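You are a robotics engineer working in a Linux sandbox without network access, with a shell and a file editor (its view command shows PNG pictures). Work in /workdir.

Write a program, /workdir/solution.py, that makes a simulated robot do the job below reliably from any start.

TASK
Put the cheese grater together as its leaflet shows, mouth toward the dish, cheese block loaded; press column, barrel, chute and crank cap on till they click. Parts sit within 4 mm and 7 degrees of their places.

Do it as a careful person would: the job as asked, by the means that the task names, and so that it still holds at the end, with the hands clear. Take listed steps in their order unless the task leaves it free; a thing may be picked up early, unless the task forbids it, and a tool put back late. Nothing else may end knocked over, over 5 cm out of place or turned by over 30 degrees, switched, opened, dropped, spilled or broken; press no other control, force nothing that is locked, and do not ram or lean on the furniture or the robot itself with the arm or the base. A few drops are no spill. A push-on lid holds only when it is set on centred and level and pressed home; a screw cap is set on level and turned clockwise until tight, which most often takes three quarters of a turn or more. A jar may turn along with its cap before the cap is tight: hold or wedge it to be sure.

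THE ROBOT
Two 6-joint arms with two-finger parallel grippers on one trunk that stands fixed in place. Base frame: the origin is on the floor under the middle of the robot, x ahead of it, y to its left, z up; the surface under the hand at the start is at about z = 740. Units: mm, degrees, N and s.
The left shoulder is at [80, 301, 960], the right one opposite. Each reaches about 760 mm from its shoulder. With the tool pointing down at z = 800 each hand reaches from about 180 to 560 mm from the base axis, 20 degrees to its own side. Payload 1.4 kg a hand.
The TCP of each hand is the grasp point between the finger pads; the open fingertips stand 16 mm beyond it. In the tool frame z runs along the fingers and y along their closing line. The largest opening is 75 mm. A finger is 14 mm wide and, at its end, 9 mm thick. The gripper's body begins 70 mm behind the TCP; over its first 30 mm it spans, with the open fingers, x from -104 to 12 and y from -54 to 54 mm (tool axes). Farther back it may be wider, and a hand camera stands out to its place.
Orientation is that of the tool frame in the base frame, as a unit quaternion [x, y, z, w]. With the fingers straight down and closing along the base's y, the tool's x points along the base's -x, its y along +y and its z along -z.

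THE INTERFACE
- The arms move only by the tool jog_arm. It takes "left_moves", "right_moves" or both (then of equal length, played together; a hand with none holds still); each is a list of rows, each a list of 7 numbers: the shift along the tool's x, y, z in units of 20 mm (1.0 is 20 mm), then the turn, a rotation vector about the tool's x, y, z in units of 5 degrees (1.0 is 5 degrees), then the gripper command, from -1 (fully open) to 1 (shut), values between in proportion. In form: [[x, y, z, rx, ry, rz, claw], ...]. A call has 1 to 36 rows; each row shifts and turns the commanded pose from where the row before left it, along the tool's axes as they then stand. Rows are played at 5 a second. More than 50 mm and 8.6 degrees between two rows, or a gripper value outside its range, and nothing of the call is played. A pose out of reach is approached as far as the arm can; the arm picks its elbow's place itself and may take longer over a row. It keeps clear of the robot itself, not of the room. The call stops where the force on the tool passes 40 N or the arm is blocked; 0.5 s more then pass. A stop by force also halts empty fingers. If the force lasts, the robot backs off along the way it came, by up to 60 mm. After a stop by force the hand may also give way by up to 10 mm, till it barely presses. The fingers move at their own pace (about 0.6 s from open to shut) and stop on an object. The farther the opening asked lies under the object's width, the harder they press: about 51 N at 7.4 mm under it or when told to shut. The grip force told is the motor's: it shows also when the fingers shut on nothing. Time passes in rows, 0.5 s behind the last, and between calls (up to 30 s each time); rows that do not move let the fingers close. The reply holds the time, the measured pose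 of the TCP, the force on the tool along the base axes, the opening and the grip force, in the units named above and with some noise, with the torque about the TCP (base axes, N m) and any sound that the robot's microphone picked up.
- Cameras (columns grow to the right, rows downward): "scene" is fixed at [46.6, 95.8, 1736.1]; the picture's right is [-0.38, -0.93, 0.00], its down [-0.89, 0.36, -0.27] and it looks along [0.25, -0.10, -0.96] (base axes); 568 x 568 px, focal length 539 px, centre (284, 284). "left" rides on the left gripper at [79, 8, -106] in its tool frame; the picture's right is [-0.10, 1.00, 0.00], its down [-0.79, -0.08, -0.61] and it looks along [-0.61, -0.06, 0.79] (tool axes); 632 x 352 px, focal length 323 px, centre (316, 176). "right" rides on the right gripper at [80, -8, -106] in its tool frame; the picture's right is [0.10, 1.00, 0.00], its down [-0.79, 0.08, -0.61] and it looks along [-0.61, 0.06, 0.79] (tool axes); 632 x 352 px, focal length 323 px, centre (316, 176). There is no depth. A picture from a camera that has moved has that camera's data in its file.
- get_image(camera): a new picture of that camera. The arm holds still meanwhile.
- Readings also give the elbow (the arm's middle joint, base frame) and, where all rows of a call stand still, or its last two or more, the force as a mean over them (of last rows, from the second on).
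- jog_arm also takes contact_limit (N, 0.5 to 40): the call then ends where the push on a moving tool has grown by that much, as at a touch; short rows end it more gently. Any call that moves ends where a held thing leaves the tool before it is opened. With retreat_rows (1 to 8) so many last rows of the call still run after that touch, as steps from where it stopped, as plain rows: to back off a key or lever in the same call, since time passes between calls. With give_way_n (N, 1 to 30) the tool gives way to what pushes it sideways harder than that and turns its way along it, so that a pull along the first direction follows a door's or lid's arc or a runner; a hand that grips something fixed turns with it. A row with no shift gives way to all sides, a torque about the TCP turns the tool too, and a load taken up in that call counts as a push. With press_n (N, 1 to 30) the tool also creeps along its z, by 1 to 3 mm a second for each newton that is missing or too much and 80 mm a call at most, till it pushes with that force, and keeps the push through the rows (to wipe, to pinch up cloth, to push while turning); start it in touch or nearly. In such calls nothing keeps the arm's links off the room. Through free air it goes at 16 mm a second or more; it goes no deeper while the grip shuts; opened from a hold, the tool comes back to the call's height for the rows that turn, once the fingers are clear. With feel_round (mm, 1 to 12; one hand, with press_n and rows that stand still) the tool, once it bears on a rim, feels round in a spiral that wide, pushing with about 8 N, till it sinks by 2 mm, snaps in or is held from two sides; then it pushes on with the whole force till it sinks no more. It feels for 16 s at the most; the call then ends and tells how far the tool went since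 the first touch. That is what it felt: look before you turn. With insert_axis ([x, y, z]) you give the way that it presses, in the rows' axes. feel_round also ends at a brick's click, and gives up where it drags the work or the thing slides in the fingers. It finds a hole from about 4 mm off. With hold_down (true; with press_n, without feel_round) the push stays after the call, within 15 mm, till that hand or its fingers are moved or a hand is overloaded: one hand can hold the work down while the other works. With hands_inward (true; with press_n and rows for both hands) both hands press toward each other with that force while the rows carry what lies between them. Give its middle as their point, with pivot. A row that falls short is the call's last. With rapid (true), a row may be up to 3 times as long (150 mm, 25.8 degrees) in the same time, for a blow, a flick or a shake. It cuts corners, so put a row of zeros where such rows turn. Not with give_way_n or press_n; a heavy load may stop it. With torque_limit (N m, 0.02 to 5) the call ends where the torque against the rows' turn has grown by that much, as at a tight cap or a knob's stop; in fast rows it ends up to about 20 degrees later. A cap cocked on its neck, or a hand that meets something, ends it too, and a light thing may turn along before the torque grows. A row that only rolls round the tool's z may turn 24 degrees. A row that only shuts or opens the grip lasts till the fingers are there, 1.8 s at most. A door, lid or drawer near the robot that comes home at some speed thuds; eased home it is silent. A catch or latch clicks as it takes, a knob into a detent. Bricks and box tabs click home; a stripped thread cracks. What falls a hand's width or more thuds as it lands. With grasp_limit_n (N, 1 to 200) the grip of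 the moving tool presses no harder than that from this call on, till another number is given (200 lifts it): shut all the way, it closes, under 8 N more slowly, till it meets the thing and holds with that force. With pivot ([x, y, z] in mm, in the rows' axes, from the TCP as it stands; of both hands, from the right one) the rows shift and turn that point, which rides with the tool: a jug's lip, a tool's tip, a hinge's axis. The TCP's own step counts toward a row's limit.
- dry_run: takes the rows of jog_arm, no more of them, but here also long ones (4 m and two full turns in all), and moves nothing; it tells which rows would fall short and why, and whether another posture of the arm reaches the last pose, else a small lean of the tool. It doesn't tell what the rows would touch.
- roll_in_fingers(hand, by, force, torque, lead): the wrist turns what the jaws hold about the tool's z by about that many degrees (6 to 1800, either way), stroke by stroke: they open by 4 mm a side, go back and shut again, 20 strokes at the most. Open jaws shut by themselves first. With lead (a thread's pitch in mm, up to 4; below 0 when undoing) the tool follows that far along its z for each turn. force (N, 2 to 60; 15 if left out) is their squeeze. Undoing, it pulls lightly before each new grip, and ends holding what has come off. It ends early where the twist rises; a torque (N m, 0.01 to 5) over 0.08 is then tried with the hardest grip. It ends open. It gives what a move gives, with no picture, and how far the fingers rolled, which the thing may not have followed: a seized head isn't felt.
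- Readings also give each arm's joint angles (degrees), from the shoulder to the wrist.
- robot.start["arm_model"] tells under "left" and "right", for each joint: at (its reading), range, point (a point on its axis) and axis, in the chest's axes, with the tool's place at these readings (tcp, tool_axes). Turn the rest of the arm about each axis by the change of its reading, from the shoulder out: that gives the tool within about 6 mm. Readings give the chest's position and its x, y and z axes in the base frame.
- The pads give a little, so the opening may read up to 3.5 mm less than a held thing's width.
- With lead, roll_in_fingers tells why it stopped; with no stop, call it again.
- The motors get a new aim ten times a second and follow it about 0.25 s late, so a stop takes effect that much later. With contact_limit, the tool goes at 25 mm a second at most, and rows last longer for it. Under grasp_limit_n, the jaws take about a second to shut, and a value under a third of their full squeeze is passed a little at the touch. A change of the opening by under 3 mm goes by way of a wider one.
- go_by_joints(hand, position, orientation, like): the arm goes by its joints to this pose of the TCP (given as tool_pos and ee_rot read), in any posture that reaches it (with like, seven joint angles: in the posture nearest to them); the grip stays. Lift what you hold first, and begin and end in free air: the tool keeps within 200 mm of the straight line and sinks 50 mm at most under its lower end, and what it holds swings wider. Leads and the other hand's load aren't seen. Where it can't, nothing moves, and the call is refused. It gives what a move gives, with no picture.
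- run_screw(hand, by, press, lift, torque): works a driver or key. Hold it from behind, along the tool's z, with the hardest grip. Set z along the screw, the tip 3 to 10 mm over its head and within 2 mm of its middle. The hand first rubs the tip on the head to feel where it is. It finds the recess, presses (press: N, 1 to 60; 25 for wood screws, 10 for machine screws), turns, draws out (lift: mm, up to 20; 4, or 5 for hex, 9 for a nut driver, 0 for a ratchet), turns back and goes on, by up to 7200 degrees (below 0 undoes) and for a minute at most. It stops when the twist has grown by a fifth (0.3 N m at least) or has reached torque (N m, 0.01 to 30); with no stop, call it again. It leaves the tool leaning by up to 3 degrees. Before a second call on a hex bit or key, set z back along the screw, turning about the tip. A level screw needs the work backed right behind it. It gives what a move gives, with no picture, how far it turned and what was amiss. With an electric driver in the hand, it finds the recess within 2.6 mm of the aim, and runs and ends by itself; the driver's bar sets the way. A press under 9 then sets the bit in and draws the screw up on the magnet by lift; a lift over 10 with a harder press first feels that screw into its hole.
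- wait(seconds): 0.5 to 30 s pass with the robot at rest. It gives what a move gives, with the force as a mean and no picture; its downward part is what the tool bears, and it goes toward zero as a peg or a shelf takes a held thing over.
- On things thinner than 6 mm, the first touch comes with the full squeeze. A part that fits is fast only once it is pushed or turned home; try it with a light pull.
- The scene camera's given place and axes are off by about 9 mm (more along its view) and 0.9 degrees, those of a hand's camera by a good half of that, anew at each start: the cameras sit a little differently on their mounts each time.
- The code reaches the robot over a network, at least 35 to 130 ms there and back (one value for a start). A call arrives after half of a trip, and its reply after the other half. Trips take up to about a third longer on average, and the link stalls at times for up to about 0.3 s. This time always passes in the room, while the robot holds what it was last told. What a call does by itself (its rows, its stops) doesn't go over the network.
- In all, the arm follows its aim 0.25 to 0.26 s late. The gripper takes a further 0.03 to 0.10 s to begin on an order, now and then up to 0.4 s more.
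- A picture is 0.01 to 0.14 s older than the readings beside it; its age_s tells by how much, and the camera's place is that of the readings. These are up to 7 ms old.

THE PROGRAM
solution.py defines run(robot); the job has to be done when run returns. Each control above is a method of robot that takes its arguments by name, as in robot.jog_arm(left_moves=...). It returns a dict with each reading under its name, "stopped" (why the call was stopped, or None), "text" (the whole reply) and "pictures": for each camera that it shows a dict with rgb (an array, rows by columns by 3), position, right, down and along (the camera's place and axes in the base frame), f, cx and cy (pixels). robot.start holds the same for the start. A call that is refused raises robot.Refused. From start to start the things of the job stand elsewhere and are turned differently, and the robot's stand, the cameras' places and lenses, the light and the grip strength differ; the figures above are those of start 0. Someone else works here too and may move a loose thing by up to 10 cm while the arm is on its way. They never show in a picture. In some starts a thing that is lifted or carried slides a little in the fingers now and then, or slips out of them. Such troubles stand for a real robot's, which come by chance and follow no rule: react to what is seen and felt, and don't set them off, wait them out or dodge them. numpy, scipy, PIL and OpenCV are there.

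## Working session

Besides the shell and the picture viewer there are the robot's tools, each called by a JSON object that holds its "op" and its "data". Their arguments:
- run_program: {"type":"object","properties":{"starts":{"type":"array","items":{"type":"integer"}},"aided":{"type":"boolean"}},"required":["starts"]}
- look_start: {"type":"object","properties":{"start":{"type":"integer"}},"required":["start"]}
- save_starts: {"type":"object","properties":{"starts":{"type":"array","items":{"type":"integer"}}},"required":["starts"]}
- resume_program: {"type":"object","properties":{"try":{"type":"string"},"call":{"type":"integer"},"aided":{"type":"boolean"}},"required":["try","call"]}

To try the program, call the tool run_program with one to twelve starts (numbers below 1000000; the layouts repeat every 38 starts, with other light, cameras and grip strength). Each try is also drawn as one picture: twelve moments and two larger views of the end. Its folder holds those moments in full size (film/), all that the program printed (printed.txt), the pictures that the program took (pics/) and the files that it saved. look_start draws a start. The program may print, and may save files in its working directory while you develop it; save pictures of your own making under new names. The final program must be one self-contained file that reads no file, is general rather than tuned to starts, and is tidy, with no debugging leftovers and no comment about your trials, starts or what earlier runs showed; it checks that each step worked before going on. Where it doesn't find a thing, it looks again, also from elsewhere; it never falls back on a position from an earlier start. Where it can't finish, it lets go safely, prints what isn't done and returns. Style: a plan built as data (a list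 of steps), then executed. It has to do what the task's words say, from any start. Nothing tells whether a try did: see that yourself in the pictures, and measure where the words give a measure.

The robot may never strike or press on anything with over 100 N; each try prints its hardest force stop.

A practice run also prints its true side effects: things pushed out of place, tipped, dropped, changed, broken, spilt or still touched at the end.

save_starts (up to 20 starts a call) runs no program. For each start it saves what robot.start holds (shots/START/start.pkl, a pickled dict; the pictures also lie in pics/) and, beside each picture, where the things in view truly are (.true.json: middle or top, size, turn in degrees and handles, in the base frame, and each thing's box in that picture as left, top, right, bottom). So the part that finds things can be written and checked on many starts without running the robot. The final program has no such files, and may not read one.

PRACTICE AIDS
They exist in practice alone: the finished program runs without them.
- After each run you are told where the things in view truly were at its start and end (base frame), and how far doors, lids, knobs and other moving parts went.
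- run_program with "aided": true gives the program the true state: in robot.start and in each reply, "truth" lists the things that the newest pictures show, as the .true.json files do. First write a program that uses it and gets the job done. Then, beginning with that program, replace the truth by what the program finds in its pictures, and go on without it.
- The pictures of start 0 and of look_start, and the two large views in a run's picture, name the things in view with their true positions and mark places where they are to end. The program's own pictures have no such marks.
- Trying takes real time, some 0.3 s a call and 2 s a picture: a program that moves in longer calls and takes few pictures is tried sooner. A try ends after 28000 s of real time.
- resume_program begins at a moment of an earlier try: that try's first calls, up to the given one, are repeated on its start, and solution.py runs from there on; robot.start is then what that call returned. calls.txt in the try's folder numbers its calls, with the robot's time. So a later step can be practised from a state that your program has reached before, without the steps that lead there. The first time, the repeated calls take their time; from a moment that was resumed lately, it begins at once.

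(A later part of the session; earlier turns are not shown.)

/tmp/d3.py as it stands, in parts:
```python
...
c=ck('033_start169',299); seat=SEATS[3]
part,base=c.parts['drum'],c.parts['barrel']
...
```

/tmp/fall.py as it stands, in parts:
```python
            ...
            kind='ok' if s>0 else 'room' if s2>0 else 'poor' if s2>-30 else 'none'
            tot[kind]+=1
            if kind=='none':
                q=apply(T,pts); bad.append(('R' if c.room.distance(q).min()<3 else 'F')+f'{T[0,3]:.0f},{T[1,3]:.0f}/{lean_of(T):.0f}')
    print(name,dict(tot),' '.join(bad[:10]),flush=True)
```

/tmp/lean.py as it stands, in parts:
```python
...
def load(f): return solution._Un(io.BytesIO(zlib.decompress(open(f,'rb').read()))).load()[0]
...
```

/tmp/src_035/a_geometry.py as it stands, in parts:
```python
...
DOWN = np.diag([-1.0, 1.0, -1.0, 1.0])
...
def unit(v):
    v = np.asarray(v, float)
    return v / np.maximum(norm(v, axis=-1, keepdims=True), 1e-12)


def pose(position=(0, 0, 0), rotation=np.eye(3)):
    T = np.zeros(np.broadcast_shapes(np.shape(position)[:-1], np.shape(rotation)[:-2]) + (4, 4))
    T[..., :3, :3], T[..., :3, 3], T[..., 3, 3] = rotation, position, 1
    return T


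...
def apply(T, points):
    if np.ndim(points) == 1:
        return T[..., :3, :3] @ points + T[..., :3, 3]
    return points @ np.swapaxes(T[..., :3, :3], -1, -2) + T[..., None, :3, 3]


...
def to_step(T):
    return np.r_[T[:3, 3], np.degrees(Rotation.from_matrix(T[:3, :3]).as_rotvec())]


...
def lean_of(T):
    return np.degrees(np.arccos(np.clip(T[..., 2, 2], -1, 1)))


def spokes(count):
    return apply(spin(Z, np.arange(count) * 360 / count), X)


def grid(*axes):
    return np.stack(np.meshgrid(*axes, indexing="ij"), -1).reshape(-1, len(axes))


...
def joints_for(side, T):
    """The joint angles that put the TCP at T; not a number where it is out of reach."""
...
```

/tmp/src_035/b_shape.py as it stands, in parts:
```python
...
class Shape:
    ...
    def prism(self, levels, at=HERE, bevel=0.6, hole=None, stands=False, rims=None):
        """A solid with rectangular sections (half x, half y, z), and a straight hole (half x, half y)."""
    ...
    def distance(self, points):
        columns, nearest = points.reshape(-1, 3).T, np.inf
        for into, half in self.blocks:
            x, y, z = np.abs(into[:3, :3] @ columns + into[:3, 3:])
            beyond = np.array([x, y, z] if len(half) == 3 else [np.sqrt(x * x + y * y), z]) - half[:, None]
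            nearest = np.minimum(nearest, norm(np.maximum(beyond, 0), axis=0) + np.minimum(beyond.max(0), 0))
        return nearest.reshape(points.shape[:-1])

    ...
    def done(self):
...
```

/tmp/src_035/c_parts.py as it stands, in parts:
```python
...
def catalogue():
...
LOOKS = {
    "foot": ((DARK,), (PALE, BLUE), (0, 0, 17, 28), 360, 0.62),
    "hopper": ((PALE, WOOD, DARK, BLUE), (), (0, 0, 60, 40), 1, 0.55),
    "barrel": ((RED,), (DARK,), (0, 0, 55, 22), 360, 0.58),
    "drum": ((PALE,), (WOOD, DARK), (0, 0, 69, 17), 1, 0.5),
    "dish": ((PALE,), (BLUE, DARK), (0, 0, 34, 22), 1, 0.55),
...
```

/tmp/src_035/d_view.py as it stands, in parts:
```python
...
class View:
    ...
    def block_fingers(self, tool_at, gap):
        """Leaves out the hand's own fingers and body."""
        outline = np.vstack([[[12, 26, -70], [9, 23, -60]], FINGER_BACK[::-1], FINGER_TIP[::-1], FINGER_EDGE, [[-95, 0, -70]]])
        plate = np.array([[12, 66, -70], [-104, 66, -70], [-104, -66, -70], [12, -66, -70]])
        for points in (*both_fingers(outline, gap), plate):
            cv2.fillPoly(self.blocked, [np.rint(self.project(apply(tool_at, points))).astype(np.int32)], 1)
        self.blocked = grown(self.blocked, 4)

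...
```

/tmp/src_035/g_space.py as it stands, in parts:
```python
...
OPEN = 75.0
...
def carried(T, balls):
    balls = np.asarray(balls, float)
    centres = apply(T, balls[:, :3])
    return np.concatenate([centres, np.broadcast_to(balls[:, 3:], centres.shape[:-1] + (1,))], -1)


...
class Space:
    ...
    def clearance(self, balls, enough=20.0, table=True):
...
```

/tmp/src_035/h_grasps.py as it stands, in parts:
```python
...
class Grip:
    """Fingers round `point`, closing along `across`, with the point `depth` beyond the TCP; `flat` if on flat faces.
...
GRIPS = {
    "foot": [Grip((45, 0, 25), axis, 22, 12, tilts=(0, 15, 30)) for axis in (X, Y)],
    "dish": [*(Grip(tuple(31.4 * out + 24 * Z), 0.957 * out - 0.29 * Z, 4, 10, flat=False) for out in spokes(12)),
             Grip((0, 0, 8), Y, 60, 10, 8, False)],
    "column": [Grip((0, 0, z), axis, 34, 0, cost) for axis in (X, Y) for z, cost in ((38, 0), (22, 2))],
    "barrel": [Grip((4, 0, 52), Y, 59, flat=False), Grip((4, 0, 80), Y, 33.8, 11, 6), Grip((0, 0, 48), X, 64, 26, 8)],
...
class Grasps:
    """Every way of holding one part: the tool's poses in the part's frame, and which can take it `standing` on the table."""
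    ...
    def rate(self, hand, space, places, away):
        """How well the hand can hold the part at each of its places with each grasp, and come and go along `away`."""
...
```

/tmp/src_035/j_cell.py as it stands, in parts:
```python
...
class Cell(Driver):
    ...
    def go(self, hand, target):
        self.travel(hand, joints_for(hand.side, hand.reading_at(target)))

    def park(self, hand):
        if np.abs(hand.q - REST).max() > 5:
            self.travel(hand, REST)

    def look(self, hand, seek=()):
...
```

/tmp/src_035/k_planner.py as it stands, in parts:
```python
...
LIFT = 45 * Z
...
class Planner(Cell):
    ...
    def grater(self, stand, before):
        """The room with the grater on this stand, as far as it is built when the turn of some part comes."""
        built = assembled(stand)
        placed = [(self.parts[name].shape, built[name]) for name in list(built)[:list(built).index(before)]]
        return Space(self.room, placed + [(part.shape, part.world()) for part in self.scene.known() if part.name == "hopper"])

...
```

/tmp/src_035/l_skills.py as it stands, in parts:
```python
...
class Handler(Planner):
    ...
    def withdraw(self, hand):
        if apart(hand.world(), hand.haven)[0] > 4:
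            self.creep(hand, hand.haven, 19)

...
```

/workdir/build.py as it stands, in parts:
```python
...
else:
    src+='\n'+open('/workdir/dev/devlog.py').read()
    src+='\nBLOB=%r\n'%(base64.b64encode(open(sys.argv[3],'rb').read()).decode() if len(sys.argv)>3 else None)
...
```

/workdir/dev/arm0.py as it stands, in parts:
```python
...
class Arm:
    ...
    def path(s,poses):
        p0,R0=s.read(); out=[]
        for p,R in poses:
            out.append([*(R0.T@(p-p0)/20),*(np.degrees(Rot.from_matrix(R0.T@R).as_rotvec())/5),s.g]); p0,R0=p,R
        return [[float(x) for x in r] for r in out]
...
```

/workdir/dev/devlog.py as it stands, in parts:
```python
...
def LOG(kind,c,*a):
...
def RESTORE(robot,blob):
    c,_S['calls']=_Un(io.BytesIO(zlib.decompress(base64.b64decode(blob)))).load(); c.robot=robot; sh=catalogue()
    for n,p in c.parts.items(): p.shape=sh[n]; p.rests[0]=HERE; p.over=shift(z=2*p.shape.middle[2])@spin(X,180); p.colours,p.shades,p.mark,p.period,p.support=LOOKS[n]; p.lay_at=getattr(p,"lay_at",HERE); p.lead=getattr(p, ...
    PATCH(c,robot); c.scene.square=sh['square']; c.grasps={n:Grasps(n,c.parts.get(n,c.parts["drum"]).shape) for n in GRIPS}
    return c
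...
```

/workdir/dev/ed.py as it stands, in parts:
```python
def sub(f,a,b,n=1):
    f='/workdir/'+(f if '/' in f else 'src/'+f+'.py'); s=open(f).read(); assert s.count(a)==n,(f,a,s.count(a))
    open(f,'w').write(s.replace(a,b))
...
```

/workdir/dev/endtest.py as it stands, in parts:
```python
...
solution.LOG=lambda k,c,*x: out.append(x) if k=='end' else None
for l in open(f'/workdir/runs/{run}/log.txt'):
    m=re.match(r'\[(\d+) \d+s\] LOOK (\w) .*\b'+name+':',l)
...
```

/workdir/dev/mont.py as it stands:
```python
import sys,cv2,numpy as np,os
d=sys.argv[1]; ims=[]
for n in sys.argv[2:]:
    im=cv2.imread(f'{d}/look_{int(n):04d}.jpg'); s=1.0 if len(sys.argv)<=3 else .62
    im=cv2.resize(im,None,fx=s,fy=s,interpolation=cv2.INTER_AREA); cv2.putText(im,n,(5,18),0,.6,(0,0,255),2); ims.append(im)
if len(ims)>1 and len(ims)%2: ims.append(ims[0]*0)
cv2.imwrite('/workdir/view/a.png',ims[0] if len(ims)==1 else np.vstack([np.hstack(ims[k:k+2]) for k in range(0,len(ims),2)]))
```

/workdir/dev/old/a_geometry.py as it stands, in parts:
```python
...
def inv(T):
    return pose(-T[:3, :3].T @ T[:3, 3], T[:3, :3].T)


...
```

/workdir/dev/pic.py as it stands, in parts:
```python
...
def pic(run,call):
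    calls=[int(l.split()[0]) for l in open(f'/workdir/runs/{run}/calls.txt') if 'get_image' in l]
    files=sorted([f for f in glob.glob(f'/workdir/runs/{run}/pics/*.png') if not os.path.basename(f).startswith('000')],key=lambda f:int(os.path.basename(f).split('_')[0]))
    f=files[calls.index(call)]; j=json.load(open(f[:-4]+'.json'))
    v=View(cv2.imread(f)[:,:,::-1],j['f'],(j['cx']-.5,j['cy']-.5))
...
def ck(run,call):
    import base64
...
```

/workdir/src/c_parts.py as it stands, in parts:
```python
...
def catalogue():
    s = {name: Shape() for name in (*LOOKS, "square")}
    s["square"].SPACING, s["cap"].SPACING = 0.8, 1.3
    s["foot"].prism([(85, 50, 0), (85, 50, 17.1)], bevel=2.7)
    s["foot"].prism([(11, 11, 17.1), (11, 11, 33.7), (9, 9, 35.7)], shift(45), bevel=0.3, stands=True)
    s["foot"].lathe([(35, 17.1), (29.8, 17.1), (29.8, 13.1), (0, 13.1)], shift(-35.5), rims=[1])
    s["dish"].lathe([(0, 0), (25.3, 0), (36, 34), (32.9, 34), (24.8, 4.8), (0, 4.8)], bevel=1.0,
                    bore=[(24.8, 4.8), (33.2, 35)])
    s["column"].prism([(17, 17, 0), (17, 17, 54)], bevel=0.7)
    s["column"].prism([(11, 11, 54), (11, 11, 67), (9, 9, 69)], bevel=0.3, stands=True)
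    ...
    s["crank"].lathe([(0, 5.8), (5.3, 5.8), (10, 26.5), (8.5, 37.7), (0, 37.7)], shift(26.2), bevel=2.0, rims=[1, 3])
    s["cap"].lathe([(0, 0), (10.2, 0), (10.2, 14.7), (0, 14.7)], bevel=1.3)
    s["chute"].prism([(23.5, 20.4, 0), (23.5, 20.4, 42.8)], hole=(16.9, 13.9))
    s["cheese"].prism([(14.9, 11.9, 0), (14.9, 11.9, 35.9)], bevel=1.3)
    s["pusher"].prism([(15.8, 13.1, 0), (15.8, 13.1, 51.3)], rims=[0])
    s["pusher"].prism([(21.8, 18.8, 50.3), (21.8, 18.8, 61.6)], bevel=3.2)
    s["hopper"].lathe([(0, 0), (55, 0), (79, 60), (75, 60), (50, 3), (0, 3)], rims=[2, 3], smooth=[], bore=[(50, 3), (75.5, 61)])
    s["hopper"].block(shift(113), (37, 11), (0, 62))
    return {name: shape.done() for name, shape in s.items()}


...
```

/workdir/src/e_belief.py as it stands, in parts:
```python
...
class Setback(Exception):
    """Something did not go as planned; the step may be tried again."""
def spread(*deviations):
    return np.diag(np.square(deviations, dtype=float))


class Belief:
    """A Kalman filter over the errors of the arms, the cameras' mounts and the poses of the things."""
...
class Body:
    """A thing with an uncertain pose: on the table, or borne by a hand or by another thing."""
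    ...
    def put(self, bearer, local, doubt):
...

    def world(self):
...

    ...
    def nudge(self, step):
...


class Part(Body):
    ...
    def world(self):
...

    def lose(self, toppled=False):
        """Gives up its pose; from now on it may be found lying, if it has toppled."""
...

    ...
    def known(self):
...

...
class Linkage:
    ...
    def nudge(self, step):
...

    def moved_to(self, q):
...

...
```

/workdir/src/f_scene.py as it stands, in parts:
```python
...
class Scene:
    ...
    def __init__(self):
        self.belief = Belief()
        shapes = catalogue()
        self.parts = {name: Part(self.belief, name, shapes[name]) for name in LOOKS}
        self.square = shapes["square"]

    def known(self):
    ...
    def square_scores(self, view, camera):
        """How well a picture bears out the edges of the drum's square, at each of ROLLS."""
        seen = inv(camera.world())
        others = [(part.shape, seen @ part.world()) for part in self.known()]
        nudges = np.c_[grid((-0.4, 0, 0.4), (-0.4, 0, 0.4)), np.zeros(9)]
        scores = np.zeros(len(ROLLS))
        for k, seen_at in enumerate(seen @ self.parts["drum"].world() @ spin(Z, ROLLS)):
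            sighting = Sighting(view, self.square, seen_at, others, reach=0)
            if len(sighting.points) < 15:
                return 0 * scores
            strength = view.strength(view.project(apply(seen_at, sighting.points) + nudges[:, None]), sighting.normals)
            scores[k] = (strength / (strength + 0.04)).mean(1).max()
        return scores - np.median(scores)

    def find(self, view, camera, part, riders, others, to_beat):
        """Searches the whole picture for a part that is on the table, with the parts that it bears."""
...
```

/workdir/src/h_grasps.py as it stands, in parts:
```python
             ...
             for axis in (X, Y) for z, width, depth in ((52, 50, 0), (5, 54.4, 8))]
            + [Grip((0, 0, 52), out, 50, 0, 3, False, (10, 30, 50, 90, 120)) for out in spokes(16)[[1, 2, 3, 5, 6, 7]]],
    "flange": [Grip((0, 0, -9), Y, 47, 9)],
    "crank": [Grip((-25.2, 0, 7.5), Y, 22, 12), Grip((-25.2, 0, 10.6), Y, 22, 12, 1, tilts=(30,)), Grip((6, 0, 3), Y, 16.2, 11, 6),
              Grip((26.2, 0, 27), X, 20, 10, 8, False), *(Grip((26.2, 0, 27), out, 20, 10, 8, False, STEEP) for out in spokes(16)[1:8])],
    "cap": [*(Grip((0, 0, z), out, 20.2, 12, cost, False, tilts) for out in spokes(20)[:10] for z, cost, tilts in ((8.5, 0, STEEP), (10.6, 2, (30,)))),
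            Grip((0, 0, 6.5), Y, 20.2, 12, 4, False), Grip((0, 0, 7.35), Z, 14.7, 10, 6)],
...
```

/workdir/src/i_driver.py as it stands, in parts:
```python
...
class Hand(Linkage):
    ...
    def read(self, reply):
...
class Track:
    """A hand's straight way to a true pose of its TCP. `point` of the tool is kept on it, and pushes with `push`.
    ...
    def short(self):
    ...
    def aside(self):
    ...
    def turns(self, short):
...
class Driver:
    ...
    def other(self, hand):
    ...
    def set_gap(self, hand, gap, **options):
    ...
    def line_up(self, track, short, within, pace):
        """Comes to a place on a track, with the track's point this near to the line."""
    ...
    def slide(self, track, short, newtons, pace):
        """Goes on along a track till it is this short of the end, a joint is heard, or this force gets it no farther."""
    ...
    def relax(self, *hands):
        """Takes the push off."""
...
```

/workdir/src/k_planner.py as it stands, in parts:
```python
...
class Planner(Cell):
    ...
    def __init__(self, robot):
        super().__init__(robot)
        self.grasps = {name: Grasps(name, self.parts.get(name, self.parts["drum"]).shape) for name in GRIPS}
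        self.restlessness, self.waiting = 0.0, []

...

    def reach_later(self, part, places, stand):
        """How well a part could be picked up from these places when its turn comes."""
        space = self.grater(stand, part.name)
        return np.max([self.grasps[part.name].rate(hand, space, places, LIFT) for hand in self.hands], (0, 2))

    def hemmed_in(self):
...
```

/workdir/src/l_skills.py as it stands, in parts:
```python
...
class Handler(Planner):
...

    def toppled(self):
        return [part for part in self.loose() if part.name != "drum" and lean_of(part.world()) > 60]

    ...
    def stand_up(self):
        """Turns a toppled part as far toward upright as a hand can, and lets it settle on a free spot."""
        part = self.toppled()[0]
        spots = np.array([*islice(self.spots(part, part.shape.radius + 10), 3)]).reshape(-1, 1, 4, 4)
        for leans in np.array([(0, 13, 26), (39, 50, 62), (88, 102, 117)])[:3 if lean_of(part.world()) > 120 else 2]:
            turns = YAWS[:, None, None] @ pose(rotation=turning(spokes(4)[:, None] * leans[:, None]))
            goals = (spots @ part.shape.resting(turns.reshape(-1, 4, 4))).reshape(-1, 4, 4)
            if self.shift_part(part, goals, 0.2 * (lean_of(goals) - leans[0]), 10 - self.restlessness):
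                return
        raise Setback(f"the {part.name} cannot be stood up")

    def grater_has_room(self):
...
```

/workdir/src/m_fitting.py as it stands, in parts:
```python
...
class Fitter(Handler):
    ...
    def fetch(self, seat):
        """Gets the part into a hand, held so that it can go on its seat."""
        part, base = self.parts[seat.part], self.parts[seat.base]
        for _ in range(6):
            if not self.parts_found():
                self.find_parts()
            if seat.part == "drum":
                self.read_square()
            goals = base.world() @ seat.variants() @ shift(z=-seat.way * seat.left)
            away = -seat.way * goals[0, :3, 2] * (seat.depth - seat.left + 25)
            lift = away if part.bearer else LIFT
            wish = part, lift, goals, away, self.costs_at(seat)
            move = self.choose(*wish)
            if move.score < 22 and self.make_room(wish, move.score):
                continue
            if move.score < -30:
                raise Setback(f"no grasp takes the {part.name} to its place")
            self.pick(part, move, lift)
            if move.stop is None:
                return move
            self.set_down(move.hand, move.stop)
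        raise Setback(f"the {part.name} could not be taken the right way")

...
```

```bash
cd /workdir; export OMP_NUM_THREADS=1 OPENBLAS_NUM_THREADS=1; cat > /tmp/e4.py <<'EOF'
exec(open('/workdir/dev/ed.py').read())
sub('c_parts','''for name in (*LOOKS, "square")}''','''for name in (*LOOKS, "square", "top")}''')
sub('c_parts','''    return {name: shape.done() for name, shape in s.items()}''','''    s["top"].prism([(12, 12, -10), (12, 12, 0)])
    return {name: shape.done() for name, shape in s.items()} | {"flange": s["drum"]}''')
sub('f_scene','''        self.belief = Belief()
        shapes = catalogue()
        self.parts = {name: Part(self.belief, name, shapes[name]) for name in LOOKS}
        self.square = shapes["square"]
''','''        self.belief, self.shapes = Belief(), catalogue()
        self.parts = {name: Part(self.belief, name, self.shapes[name]) for name in LOOKS}
''')
sub('f_scene','self.square, seen_at','self.shapes["square"], seen_at')
sub('k_planner','self.parts.get(name, self.parts["drum"]).shape','self.scene.shapes[name]')
sub('dev/devlog.py','''c.scene.square=sh['square']; c.grasps={n:Grasps(n,c.parts.get(n,c.parts["drum"]).shape) for n in GRIPS}''','''c.scene.shapes=sh; c.grasps={n:Grasps(n,sh[n]) for n in GRIPS}''')
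sub('h_grasps','''            + [Grip((0, 0, 52), out, 50, 0, 3, False, (10, 30, 50, 90, 120)) for out in spokes(16)[[1, 2, 3, 5, 6, 7]]],
    "flange": [Grip((0, 0, -9), Y, 47, 9)],
''','''            + [Grip((0, 0, 52), out, 50, 0, 3, False, (10, 30, 50, 90, 120)) for out in spokes(16)[[1, 2, 3, 5, 6, 7]]]
            + [Grip((0, 0, 5), out, 54.4, 8, 9, False, (75, 110, 145)) for out in spokes(16)[[1, 2, 3, 5, 6, 7]]],
    "flange": [Grip((0, 0, -9), Y, 47, 9)],
    "top": [Grip((0, 0, 3.5), out, 0, 16, tilts=(0, 20, 40, 55)) for out in spokes(12)[:6]],
''')
sub('k_planner','''    def reach_later(self, part, places, stand):
        """How well a part could be picked up from these places when its turn comes."""
        space = self.grater(stand, part.name)
        return np.max([self.grasps[part.name].rate(hand, space, places, LIFT) for hand in self.hands], (0, 2))
''','''    def reach(self, part, places, space):
        return np.max([self.grasps[part.name].rate(hand, space, places, LIFT) for hand in self.hands], (0, 2))

    def reach_later(self, part, places, stand):
        """How well a part could be picked up from these places when its turn comes."""
        return self.reach(part, places, self.grater(stand, part.name))

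    def choose_drag(self, part):
        """A hand, its pose with the fingertips on top of a part, and the shift that takes the part farthest into the open."""
        there, grasps, space, drags = part.world(), self.grasps["top"], self.space([part]), 40 * spokes(16)
        ways, middle = pose(drags[:, None] * np.linspace(0, 1, 5)[:, None]) @ there, apply(there, part.shape.middle)
        room = space.clearance(carried(ways, part.shape.balls), table=False)
        gain = np.maximum(self.reach(part, np.array([there, *ways[:, -1]]), space), -10) + np.r_[room[0, 0], room[:, -1]]
        free = (room.min(1) > min(room[0, 0], 2) - 1.5) & (middle[0] + drags[:, 0] > min(self.span[0][0], middle[0]))
        inside = middle + grid(*[np.arange(-36, 37, 2)] * 3)
        inside = inside[part.shape.distance(apply(inv(there), inside)) < 0.5]
        behind = middle - 0.2 * part.shape.radius * unit(drags)
        tops = pose(inside[(inside[:, 2] - 0.4 * cdist(behind[:, :2], inside[:, :2])).argmax(1)])
        scores = np.array([np.minimum(*(grasps.rate(hand, space, at, LIFT) for at in (tops, pose(drags) @ tops))) for hand in self.hands])
        scores += np.where(free & (gain[1:] > gain[0] + 4), gain[1:] - gain[0], -np.inf)[:, None] - 0.1 * lean_of(grasps.poses @ DOWN)
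        if part.bearer or scores.max() < 0:
            raise Setback(f"no way was found to take the {part.name}")
        side, k, index = np.unravel_index(scores.argmax(), scores.shape)
        LOG("DRAG", self, part.name, middle, drags[k], gain[0], gain[k + 1], scores.max(), lean_of(grasps.poses[index] @ DOWN))  # dev
        return self.hands[side], tops[k] @ grasps.poses[index], drags[k]
''')
sub('l_skills','''    def toppled(self):''','''    def rake(self, part):
        """Sets the shut fingertips on a part that is hard to get at, and drags it toward the open."""
        hand, tool, drag = self.choose_drag(part)
        planned = part.world()[:3, 3]
        self.park(self.other(hand))
        self.set_gap(hand, 0)
        self.go(hand, pose(LIFT) @ tool)
        self.look(hand)
        track = Track(hand, pose(part.world()[:3, 3] - planned) @ tool, -Z, 16 * Z)
        part.local = pose(drag) @ part.local
        part.lose(toppled=True)
        self.line_up(track, 3, 1.2, 14)
        self.slide(track, -9, 5, 1.5)
        for _ in range(10):
            if norm(track.aside()) < 8:
                track.end = pose(drag / 10) @ track.end
                self.nudge({hand: track.turns(max(track.short() - 0.3, -9))})
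                LOG("slide", self, track)  # dev
        self.relax(hand)
        hand.haven = pose(LIFT) @ hand.world()
        self.withdraw(hand)
        self.set_gap(hand, OPEN)

    def toppled(self):''')
sub('l_skills','''        raise Setback(f"the {part.name} cannot be stood up")
''','''        self.rake(part)
''')
sub('m_fitting','''                raise Setback(f"no grasp takes the {part.name} to its place")
''','''                self.rake(part)
                continue
''')
s=open('/tmp/fall.py').read()
s=s.replace("            tot[kind]+=1\n","""            if kind=='none':
                was=p.bearer,p.local; p.bearer,p.local=None,T
                for rounds in range(3):
                    try: h,tool,drag=c.choose_drag(p)
                    except Setback: break
                    p.local=pose(drag)@p.local
                    if c.reach(p,p.local[None],fixed)[0]>0: kind='raked'; break
                p.bearer,p.local=was
            tot[kind]+=1
""").replace("rng=np","solution.LOG=lambda *a:None\nrng=np")
open('/tmp/fall.py','w').write(s)
EOF
python /tmp/e4.py; grep -n "^DOWN\|def lean_of" -A2 src/a_geometry.py; python build.py dev; (python /tmp/fall.py drum,cap,cheese,chute 12 > /tmp/a.txt 2>&1 & python /tmp/fall.py crank,pusher,column,barrel,dish 12 > /tmp/b.txt 2>&1; wait); cat /tmp/a.txt /tmp/b.txt | cut -c1-220
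```

```text
6:DOWN = np.diag([-1.0, 1.0, -1.0, 1.0])
7-TABLE = 740.0
8-
--
72:def lean_of(T):
73-    return np.degrees(np.arccos(np.clip(T[..., 2, 2], -1, 1)))
74-
2684 lines
drum {'room': 12, 'ok': 63, 'raked': 19, 'none': 1, 'poor': 1} F226,-157/92
cap {'room': 36, 'ok': 19, 'none': 15, 'raked': 25, 'poor': 1} R683,104/90 F551,-27/180 F372,1/180 F458,41/0 F452,187/180 F381,19/0 F437,64/180 F315,96/180 F458,99/0 F315,-7/0
cheese {'ok': 34, 'none': 12, 'room': 27, 'raked': 22, 'poor': 1} F399,15/90 F553,160/90 F530,127/90 F465,118/90 F527,119/90 F560,161/90 F358,52/90 F387,16/90 F579,25/90 F592,13/90
chute {'room': 30, 'ok': 41, 'none': 3, 'raked': 21, 'poor': 1} F496,61/90 F448,40/0 F477,120/90
crank {'ok': 53, 'none': 4, 'raked': 21, 'room': 15, 'poor': 3} R689,6/87 F442,26/153 F300,78/87 F396,71/87
pusher {'ok': 65, 'raked': 28, 'none': 1, 'poor': 2} F512,119/84
column {'ok': 55, 'room': 34, 'raked': 6, 'poor': 1} 
barrel {'ok': 79, 'room': 15, 'raked': 1, 'poor': 1} 
dish {'ok': 69, 'none': 12, 'room': 10, 'raked': 5} F481,337/72 F533,-22/72 R656,390/72 F442,-20/72 R569,25/72 F344,258/72 F386,319/72 F519,323/72 F492,15/72 F539,-97/72
```

```bash
cd /workdir; for d in runs/03[3-6]_start*; do echo -n "${d: -3}:$(grep -m1 -o 'ROOM [0-9]* [0-9]* -[0-9]*' $d/log.txt | cut -d' ' -f4) "; done; echo; grep "LOOK r" runs/036_start288/log.txt | head -8 | cut -c1-20; rm -f view/a.png; python dev/mont.py runs/036_start288 22 25 51 54
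```

```text
153:-300 160:-361 161:-363 168:-368 169:-360 171:-352 172:-306 175:-312 176:-310 180:-367 181:-363 188:-257 191:-306 196:-370 197:-314 200:-313 201:-367 206:-366 207:-357 209:-354 212:-319 215:-363 223:-307 227:-317 240:-344 241:-314 242:-259 243:-314 246:-362 249:-377 254:-371 255:-307 259:-366 260:-323 262:-364 263:-367 267:-311 271:-313 274:-371 275:-365 282:-367 283:-356 285:-351 288:-180 291:-360 294:-180 296:-360 299:-309 
[22 23s] LOOK r dish
[25 35s] LOOK r dish
[28 42s] LOOK r dish
[31 48s] LOOK r barr
[51 83s] LOOK r drum
[54 88s] LOOK r barr
[57 93s] LOOK r chut
[163 253s] LOOK r ba
```

View /workdir/view/a.png

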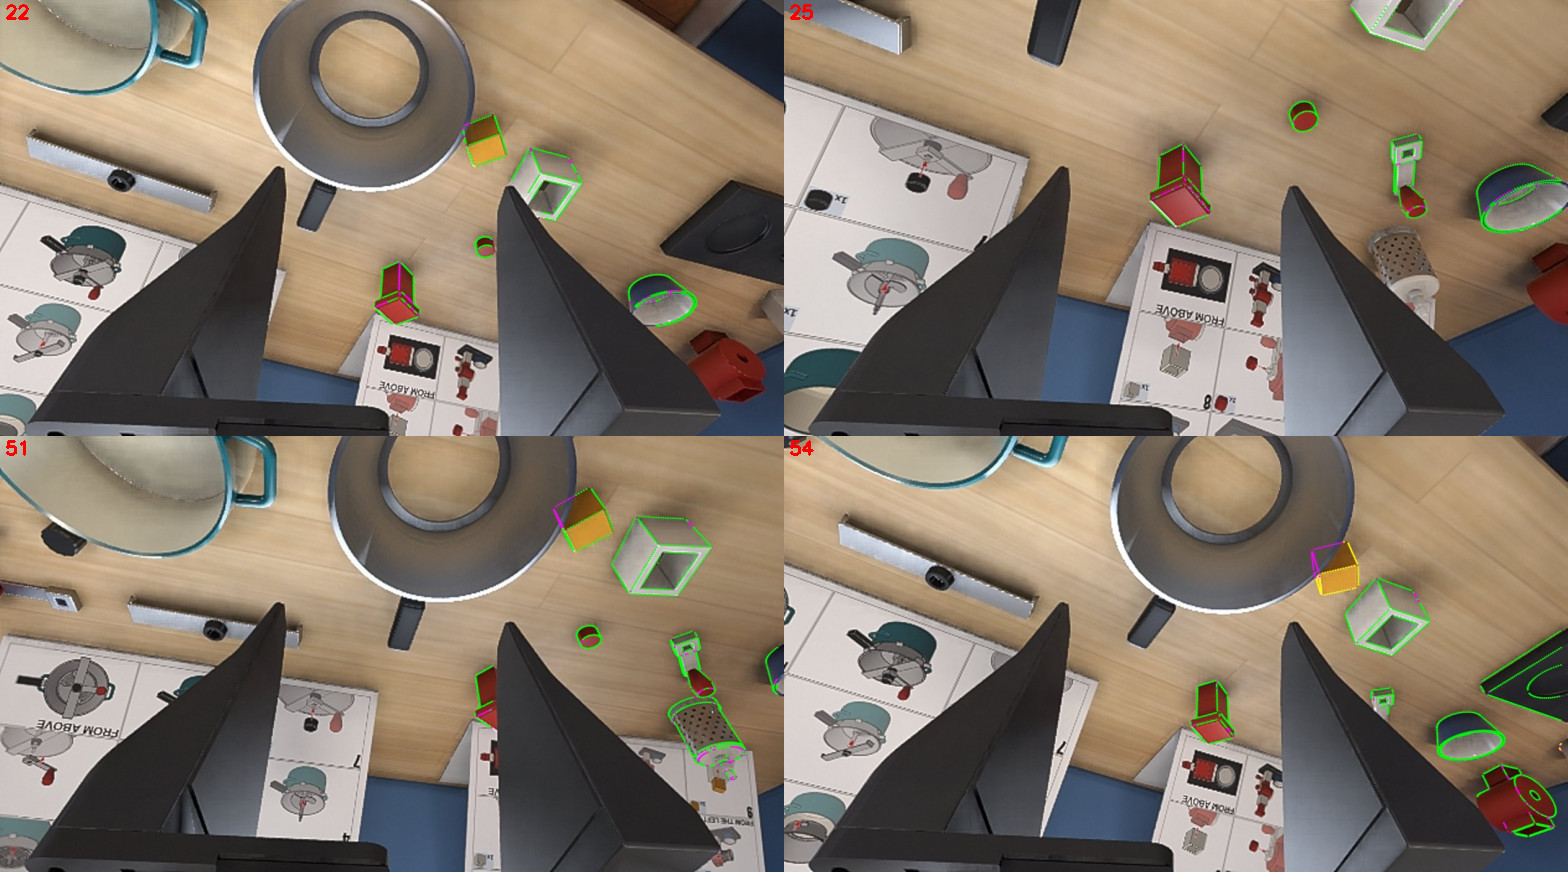

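```bash
cd /workdir; export OMP_NUM_THREADS=1 OPENBLAS_NUM_THREADS=1; sed -n '/^def colours_fit/,$p' src/d_view.py; cat > /tmp/d7.py <<'EOF'
import sys; sys.path.insert(0,'/workdir/dev')
from pic import *
solution.DEBUG=lambda n,there,m,own,alike,wood,sound: print('  ',n,there[:2,3].round(),f'sup {m.support:.2f} share {m.sighting.share:.2f} own {own:.2f} alike {alike:.2f} wood {wood:.2f}',sound)
for run,call,ks in (('036_start288',57,(22,51,54)),('036_start294',None,(22,25))):
    call=call or int(sorted(glob.glob(f'/workdir/runs/{run}/ck_*.bin'))[1][-8:-4])
    for k in ks:
        c=ck(run,call); v,cam,f=pic(run,k); h=c.hands[1]; v.block_fingers(inv(h.camera.local),75); v.screens=[]
        b=Body(c.belief); b.put(None,cam,spread(8,8,8,2,2,2)); print(run,k)
        c.scene.find(v,b,c.parts['hopper'],[],[],0)
EOF
python /tmp/d7.py; grep -c . /dev/null; grep "hopper" runs/035_start242/log.txt | grep LOOK | head -3 | cut -c1-160; grep -o "mill hopper[^;]*" runs/035_start242/*.txt | head -3
```

```text
def colours_fit(view, part, seen_at, others, shades=()):
    """The shares of the part's colours and these shades inside its outline, and of its main colour and of wood round it."""
    inside = view.silhouette([(part.shape, seen_at)])
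    free = (view.blocked == 0) & (view.silhouette(others) == 0)
    within = view.colours[free & (grown(1 - inside, 2) == 0)]
    around = view.colours[free & (grown(inside, 6) > grown(inside, 2))]
    if min(len(within), len(around)) < 20:
        return 1.0, 0.0, 1.0
    return np.isin(within, part.colours + part.shades + shades).mean(), np.mean(around == part.colours[0]), np.mean(around == WOOD)


def on_level(view, camera, pixels, height):
    """Where the rays through these pixels meet a level plane."""
    rays = view.ray(pixels) @ camera[:3, :3].T
    return camera[:3, 3] + rays * (height - camera[2, 3]) / np.minimum(rays[:, 2:], -1e-3)


def candidates(view, camera, part, rest, others, allowed):
    """Poses on the table, best first, where the part's mark has its colour and its edges are borne out."""
    *mark, radius = part.mark if rest is HERE else np.multiply(part.mark, (1, 1, 0.6, 0.5))
    mark, seen = apply(rest, mark), inv(camera)
    scale = view.f / max(camera[2, 3] - TABLE, 140)
    times = int(np.clip(np.rint(part.shape.radius * scale / 36), 1, 3))
    small = view.shrunk(times)
    coloured = np.isin(view.colours, part.colours) & (view.silhouette(others) == 0) & (view.blocked == 0)
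    pixels = grid(*(np.arange(0, size, 1.5 * times) for size in view.size))
    pixels = pixels[view.at(cv2.blur(coloured.astype(np.float32), (int(3 * radius * scale) + 3,) * 2), pixels) > 0.12]
    spots = on_level(view, camera, pixels, TABLE + mark[2])
    ring = apply(spin(Z, np.arange(0, 360, 30)), X)
    spots = spots[allowed(spots) & (norm(spots - camera[:3, 3], axis=1) < 750)]
    spots = spots[view.at(coloured, view.project(apply(seen, spots[:, None] + radius * ring))).mean(1) > 0.55]
    around = view.project(apply(seen, spots[:, None] - Z * mark[2] + (part.shape.radius + 6) * ring))
    spots = spots[(view.at(view.colours, around) == WOOD).mean(1) > 0.35]
    found = []
    while len(spots):
        near = norm(spots - spots[0], axis=1) < 50 * times
        group, spots, tries = spots[near], spots[~near], []
        middle = group.mean(0)
        for yaw in np.arange(0, part.period if rest is HERE else 360, 7.5):
            there = pose(middle) @ spin(Z, yaw) @ pose(-mark) @ rest
            sighting = Sighting(small, part.shape, seen @ there, reach=0, most=60, whole=True)
            places = apply(seen @ there, sighting.points) + ((group - middle) @ seen[:3, :3].T)[:, None]
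            merits = small.edginess(places, sighting) / (len(sighting.points) + 1)
            tries.append((merits.max(), pose(group[merits.argmax()] - middle) @ there))
        found += sorted(tries, key=lambda entry: -entry[0])[:4]
    return [there for merit, there in sorted(found, key=lambda entry: -entry[0])[:7] if merit > 0.35]
036_start288 22
036_start288 51
   hopper [ 314. -233.] sup 0.90 share 0.66 own 1.00 alike 0.01 wood 0.85 True
036_start288 54
   hopper [ 313. -231.] sup 0.89 share 0.72 own 1.00 alike 0.01 wood 0.85 True
036_start294 22
   hopper [ 337. -277.] sup 0.91 share 0.76 own 1.00 alike 0.01 wood 0.99 True
036_start294 25
0
[22 22s] LOOK r foot:0.80/292/5 hopper:0.76/242/1 cheese:0.84/117/1 crank:0.78/204/1 | miss [] lost ['barrel', 'drum', 'dish', 'pusher', 'chute', 'column', 'cap
[25 32s] LOOK r foot:0.84/345/2 hopper:0.88/317/2 crank:0.79/175/1 cheese:0.84/32/0 drum:0.62/355/1 chute:0.87/237/3 column:0.72/200/2 | miss [] lost ['barrel',
[31 47s] LOOK r drum:0.68/354/1 dish:0.82/275/0 barrel:0.82/274/1 foot:0.84/258/3 chute:0.87/237/0 hopper:0.80/210/2 crank:0.78/168/1 column:0.69/129/2 cheese:0
```

```bash
cd /workdir; export OMP_NUM_THREADS=1 OPENBLAS_NUM_THREADS=1; grep "LOOK r" runs/036_start294/log.txt | head -8 | cut -c1-220; cat > /tmp/d8.py <<'EOF'
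import sys; sys.path.insert(0,'/workdir/dev')
from pic import *
import re
solution.DEBUG=lambda n,there,m,own,alike,wood,sound: print('  ',n,there[:2,3].round(),f'sup {m.support:.2f} share {m.sighting.share:.2f} own {own:.2f} alike {alike:.2f} wood {wood:.2f}',sound)
for run in ('036_start288','036_start294'):
    call=int(sorted(glob.glob(f'/workdir/runs/{run}/ck_*.bin'))[1][-8:-4])
    c=ck(run,call); h=c.hands[1]
    for k in [int(a) for a in re.findall(r'\[(\d+) \d+s\] LOOK r',open(f'/workdir/runs/{run}/log.txt').read()) if int(a)<=call]:
        v,cam,f=pic(run,k); v.block_fingers(inv(h.camera.local),75); v.screens=[]
        j=json.load(open(f[:-4]+'.json'))
        c0=ck(run,0); tool=cam@inv(c0.hands[1].camera.local); q=joints_for(h.side,tool); h.moved_to(q)
        print(run,k,to_step(inv(cam)@h.camera.world()))
        p=c.parts['hopper']; p.lose()
        c.scene.find(v,h.camera,p,[],[(o.shape,inv(h.camera.world())@o.world()) for o in c.scene.known() if o is not p],0)
EOF
python /tmp/d8.py; sed -n '/    def edginess/,/    def silhouette/p' src/d_view.py
```

```text
[22 20s] LOOK r foot:0.86/243/2 barrel:0.74/206/1 pusher:0.77/142/1 chute:0.89/193/3 cheese:0.81/117/1 crank:0.73/206/0 cap:0.91/93/0 | miss [] lost ['hopper', 'drum', 'dish', 'column']
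[25 32s] LOOK r barrel:0.78/261/1 foot:0.81/393/1 crank:0.72/208/1 pusher:0.75/149/5 dish:0.80/304/0 | miss [] lost ['hopper', 'drum', 'column']
[28 37s] LOOK r dish:0.83/269/1 barrel:0.79/220/0 pusher:0.75/189/3 foot:0.85/184/1 | miss [] lost ['hopper', 'drum', 'column']
[31 42s] LOOK r foot:0.89/249/2 barrel:0.74/217/1 pusher:0.74/189/1 dish:0.77/177/0 crank:0.76/115/1 | miss [] lost ['hopper', 'drum', 'column']
[51 76s] LOOK r barrel:0.79/396/1 foot:0.83/292/2 chute:0.89/237/0 crank:0.71/205/1 drum:0.72/168/1 cheese:0.87/117/2 cap:0.90/93/1 pusher:0.84/49/0 | miss [] lost ['hopper']
[54 80s] LOOK r foot:0.77/362/2 dish:0.81/267/3 chute:0.90/207/1 pusher:0.74/194/2 crank:0.67/131/1 | miss [] lost ['hopper']
[57 84s] LOOK r dish:0.80/304/0 foot:0.81/274/1 chute:0.88/237/2 crank:0.73/207/1 pusher:0.74/77/0 | miss [] lost ['hopper']
[66 103s] LOOK r drum:0.72/357/0 dish:0.79/301/1 foot:0.80/293/2 crank:0.81/208/1 column:0.68/183/2 chute:0.86/114/3 pusher:0.73/80/0 | miss [] lost ['hopper']
036_start288 22 [ -3.7 -25.3  -5.3  -4.9  -0.7  -1. ]
   hopper [ 314. -254.] sup 0.70 share 0.82 own 1.00 alike 0.06 wood 0.89 True
036_start288 25 [ -5.  -21.6  -8.7  -4.7  -0.6  -1.1]
036_start288 28 [  2.9 -15.2 -10.5  -4.5  -0.7  -1.4]
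036_start288 31 [ 13.4 -17.   -3.3  -4.6  -0.9  -1.5]
036_start288 51 [-11.8 -22.8  -7.4  -4.9  -0.5  -0.8]
   hopper [ 320. -250.] sup 0.73 share 0.69 own 1.00 alike 0.02 wood 0.86 True
   hopper [ 318. -242.] sup 0.61 share 0.69 own 1.00 alike 0.04 wood 0.91 True
036_start288 54 [ -3.9 -23.2  -9.5  -4.3  -1.6  -1.8]
   hopper [ 317. -248.] sup 0.55 share 0.73 own 1.00 alike 0.07 wood 0.87 True
036_start288 57 [ -5.8 -21.2  -4.9  -3.7   0.5   2.5]
   hopper [ 319. -248.] sup 0.54 share 0.53 own 1.00 alike 0.07 wood 0.85 False
036_start294 22 [-2.9 -1.9 -6.   0.3  0.4  0.8]
036_start294 25 [-4.9 -1.9 -5.9  0.6  0.4  0.7]
036_start294 28 [-6.2 -3.2 -6.1  1.   0.3  0.4]
036_start294 31 [-4.2 -4.  -5.7  0.9  0.2  0.7]
036_start294 51 [-3.1 -3.2 -6.4  0.1  0.5  0.9]
   hopper [ 335. -281.] sup 0.68 share 0.61 own 1.00 alike 0.01 wood 0.95 False
036_start294 54 [-3.8 -1.2 -5.7  0.4  0.5  0.9]
   hopper [ 334. -283.] sup 0.75 share 0.52 own 1.00 alike 0.01 wood 0.94 False
036_start294 57 [-3.9 -1.5 -5.8  0.4  0.5  0.9]
    def edginess(self, points, sighting):
        """How many of a sighting's edges lie on edges of the picture, for each set of places of its points."""
        pixels = self.project(points)
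        strength = self.strength(pixels, sighting.normals) ** 2
        return (strength / (strength + 0.03 ** 2) * self.free(pixels)) @ np.where(sighting.outline, 1.0, 0.5)

    def strength(self, pixels, normals):
        """How sharply the colour changes along the normals, less the change across them."""
        at = pixels.astype(np.float32)
        g = cv2.remap(self.tensor, at[..., 0], at[..., 1], cv2.INTER_LINEAR)
        nx, ny = normals[..., 0], normals[..., 1]
        along = g[..., 0] * nx * nx + 2 * g[..., 1] * nx * ny + g[..., 2] * ny * ny
        return np.sqrt(np.maximum(along - 2.5 * (g[..., 0] + g[..., 2] - along), 0))


class Screen:
    """The balls of the other arm, in a camera's frame: they hide what lies behind them."""

    def __init__(self, balls):
        balls = balls[(balls[:, 3] > 0) & (balls[:, 2] > 0.5 * balls[:, 3] + 15)]
        self.centres, self.radii = balls[:, :3], 1.15 * balls[:, 3]
        self.solids = [(c + r * unit(np.cross(c, spokes(10))), None) for c, r in zip(self.centres, self.radii)]

    def hides(self, _eye, points):
        along = unit(points) @ self.centres.T
        return np.any((along < norm(points, axis=1)[:, None]) & (np.sum(self.centres ** 2, 1) - along ** 2 < self.radii ** 2), 1)


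class Sighting:
    """The edges of one shape in one picture, each with the picture's edges that lie near it."""

    def __init__(self, view, shape, seen_at, others=(), reach=6, most=400, whole=False):
        self.view = view
        eye = inv(seen_at)[:3, 3]
        points, tangents, outward, facing, outline = shape.edges(eye)
        there = apply(seen_at, points)
        pixels = view.project(there)
        along = view.project(there + tangents @ seen_at[:3, :3].T) - pixels
        index = np.flatnonzero(facing & (there[:, 2] > 20) & (norm(along, axis=1) * there[:, 2] > 0.3 * view.f))
        index = index[~shape.hides(eye, points[index] + outward[index])]
        possible = max(len(index), 1)
        index = index[whole | view.free(pixels[index])]
        for other, other_at in others:
            back = inv(other_at)
            index = index[~other.hides(back[:3, 3], apply(back, there[index] + outward[index] @ seen_at[:3, :3].T))]
        self.share = len(index) / possible
        index = index[::len(index) // most + 1]
        self.points, self.outline = points[index], outline[index]
        self.origins = pixels[index]
        self.normals = unit(along[index]) @ np.array([[0, 1], [-1, 0]])
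        self.offsets = self.peaks = np.zeros((len(index), 1))
        if len(index) and reach:
            self.search(reach)

    def search(self, reach):
        steps = np.arange(-reach - 1, reach + 1.01, 0.75)
        pixels = self.origins[:, None] + steps[:, None] * self.normals[:, None]
        s = self.view.strength(pixels, self.normals[:, None])
        low, mid, high = s[:, :-2], s[:, 1:-1], s[:, 2:]
        peak = (mid > low) & (mid >= high) & self.view.free(pixels[:, 1:-1])
        self.offsets = steps[1:-1] + 0.375 * np.clip((high - low) / np.maximum(2 * mid - low - high, 1e-9), -1, 1)
        self.peaks = peak * mid ** 2 / (mid ** 2 + 0.022 ** 2)

    def misses(self, seen_at):
        there = apply(seen_at, self.points)
        return there, self.offsets - np.sum((self.view.project(there) - self.origins) * self.normals, 1)[:, None]

    def equations(self, seen_at, blur):
        """Per edge point: the rate of its picture place by a step of the shape, its miss, and its weight."""
        there, miss = self.misses(seen_at)
        likely = self.peaks * np.exp(-0.5 * (miss / blur) ** 2)
        total = likely.sum(1)
        weight = np.where(self.outline, 1.0, 0.6) * total / (total + 0.25)
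        flat = there[:, :2] / there[:, 2:]
        push = np.c_[self.normals, -np.sum(self.normals * flat, 1)] * self.view.f / there[:, 2:] @ seen_at[:3, :3]
        return np.c_[push, np.radians(np.cross(self.points, push))], (likely * miss).sum(1) / (total + 1e-9), weight

    def support(self, seen_at):
        """The share of the visible edges that the picture bears out."""
        if not len(self.points):
            return 0.0
        hit = (self.peaks * np.exp(-0.5 * (self.misses(seen_at)[1] / 1.1) ** 2)).max(1)
        return np.average(hit, weights=np.where(self.outline, 1.0, 0.4))


class Match:
    """A shape's pose in a picture, fitted to the edges from a first guess."""

    STAGES = ((6, 2.5), (4, 1.3), (3, 0.8))

    def __init__(self, view, shape, expected, doubt, guess, others):
        self.seen_at, prior = guess, inv(doubt)
        for reach, blur in self.STAGES:
            self.sighting = Sighting(view, shape, self.seen_at, others, reach)
            for _ in range(4):
                rates, miss, weight = self.sighting.equations(self.seen_at, blur)
                weighted = rates.T * weight / (3 * blur ** 2)
                self.information, self.pull = weighted @ rates, weighted @ miss
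                off = to_step(inv(expected) @ self.seen_at)
                step = np.linalg.solve(prior + self.information, self.pull - prior @ off)
                self.seen_at = self.seen_at @ from_step(step)
                self.pull = self.pull - self.information @ step
        self.count = len(self.sighting.points)
        self.support = self.sighting.support(self.seen_at)
        self.surprise = off @ prior @ off
        self.merit = self.count * (self.support - 0.3) - self.surprise

    def evidence(self):
        """Information and pull, less what the shape's own small errors leave open."""
        ray = inv(self.seen_at)[:3, 3]
        errors = block_diag(0.12 ** 2 * np.eye(3) + 0.004 ** 2 * np.outer(ray, ray), 0.15 ** 2 * np.eye(3))
        damping = inv(np.eye(6) + self.information @ errors)
        return damping @ self.information, damping @ self.pull


def guesses(view, shape, expected, doubt, others, count=3):
    """The poses that the edges favour, on a grid along the directions of most doubt, each with its merit."""
    sighting = Sighting(view, shape, expected, others, reach=0, most=90)
    if len(sighting.points) < 10:
        return []
    root = np.linalg.cholesky(doubt)
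    _, spreads, axes = np.linalg.svd(sighting.equations(expected, 1.0)[0] @ root / np.sqrt(len(sighting.points)), False)
    spacing = max(1.5, (np.prod(6 * spreads[:4] + 1) / 6000) ** (1 / 3))
    ranges = [np.arange(-(3 * s // spacing), 3 * s // spacing + 1) * spacing / s for s in spreads[:4] + 1e-9]
    sigmas = grid(*ranges)
    sigmas = sigmas[norm(sigmas, axis=1) < 3.5]
    poses = expected @ from_step(sigmas @ axes[:4] @ root.T)
    merits = view.edginess(apply(poses, sighting.points), sighting) - 0.5 * np.sum(sigmas ** 2, 1)
    found = []
    while len(found) < count and merits.max() > -np.inf:
        best = merits.argmax()
        found.append((merits[best], poses[best]))
        merits[norm((sigmas - sigmas[best]) * spreads[:4], axis=1) < 4] = -np.inf
    return found


def best_match(view, shape, expected, doubt, others):
    found = guesses(view, shape, expected, doubt, others)
    matches = [Match(view, shape, expected, doubt, guess, others) for merit, guess in found if merit >= 0.8 * found[0][0]]
    return max(matches, key=lambda match: match.merit, default=None)


def colours_fit(view, part, seen_at, others, shades=()):
    """The shares of the part's colours and these shades inside its outline, and of its main colour and of wood round it."""
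    inside = view.silhouette([(part.shape, seen_at)])
    free = (view.blocked == 0) & (view.silhouette(others) == 0)
    within = view.colours[free & (grown(1 - inside, 2) == 0)]
    around = view.colours[free & (grown(inside, 6) > grown(inside, 2))]
    if min(len(within), len(around)) < 20:
        return 1.0, 0.0, 1.0
    return np.isin(within, part.colours + part.shades + shades).mean(), np.mean(around == part.colours[0]), np.mean(around == WOOD)


def on_level(view, camera, pixels, height):
    """Where the rays through these pixels meet a level plane."""
    rays = view.ray(pixels) @ camera[:3, :3].T
    return camera[:3, 3] + rays * (height - camera[2, 3]) / np.minimum(rays[:, 2:], -1e-3)


def candidates(view, camera, part, rest, others, allowed):
    """Poses on the table, best first, where the part's mark has its colour and its edges are borne out."""
    *mark, radius = part.mark if rest is HERE else np.multiply(part.mark, (1, 1, 0.6, 0.5))
    mark, seen = apply(rest, mark), inv(camera)
    scale = view.f / max(camera[2, 3] - TABLE, 140)
    times = int(np.clip(np.rint(part.shape.radius * scale / 36), 1, 3))
    small = view.shrunk(times)
    coloured = np.isin(view.colours, part.colours) & (view.silhouette(others) == 0) & (view.blocked == 0)
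    pixels = grid(*(np.arange(0, size, 1.5 * times) for size in view.size))
    pixels = pixels[view.at(cv2.blur(coloured.astype(np.float32), (int(3 * radius * scale) + 3,) * 2), pixels) > 0.12]
    spots = on_level(view, camera, pixels, TABLE + mark[2])
    ring = apply(spin(Z, np.arange(0, 360, 30)), X)
    spots = spots[allowed(spots) & (norm(spots - camera[:3, 3], axis=1) < 750)]
    spots = spots[view.at(coloured, view.project(apply(seen, spots[:, None] + radius * ring))).mean(1) > 0.55]
    around = view.project(apply(seen, spots[:, None] - Z * mark[2] + (part.shape.radius + 6) * ring))
    spots = spots[(view.at(view.colours, around) == WOOD).mean(1) > 0.35]
    found = []
    while len(spots):
        near = norm(spots - spots[0], axis=1) < 50 * times
        group, spots, tries = spots[near], spots[~near], []
        middle = group.mean(0)
        for yaw in np.arange(0, part.period if rest is HERE else 360, 7.5):
            there = pose(middle) @ spin(Z, yaw) @ pose(-mark) @ rest
            sighting = Sighting(small, part.shape, seen @ there, reach=0, most=60, whole=True)
            places = apply(seen @ there, sighting.points) + ((group - middle) @ seen[:3, :3].T)[:, None]
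            merits = small.edginess(places, sighting) / (len(sighting.points) + 1)
            tries.append((merits.max(), pose(group[merits.argmax()] - middle) @ there))
        found += sorted(tries, key=lambda entry: -entry[0])[:4]
    return [there for merit, there in sorted(found, key=lambda entry: -entry[0])[:7] if merit > 0.35]
```

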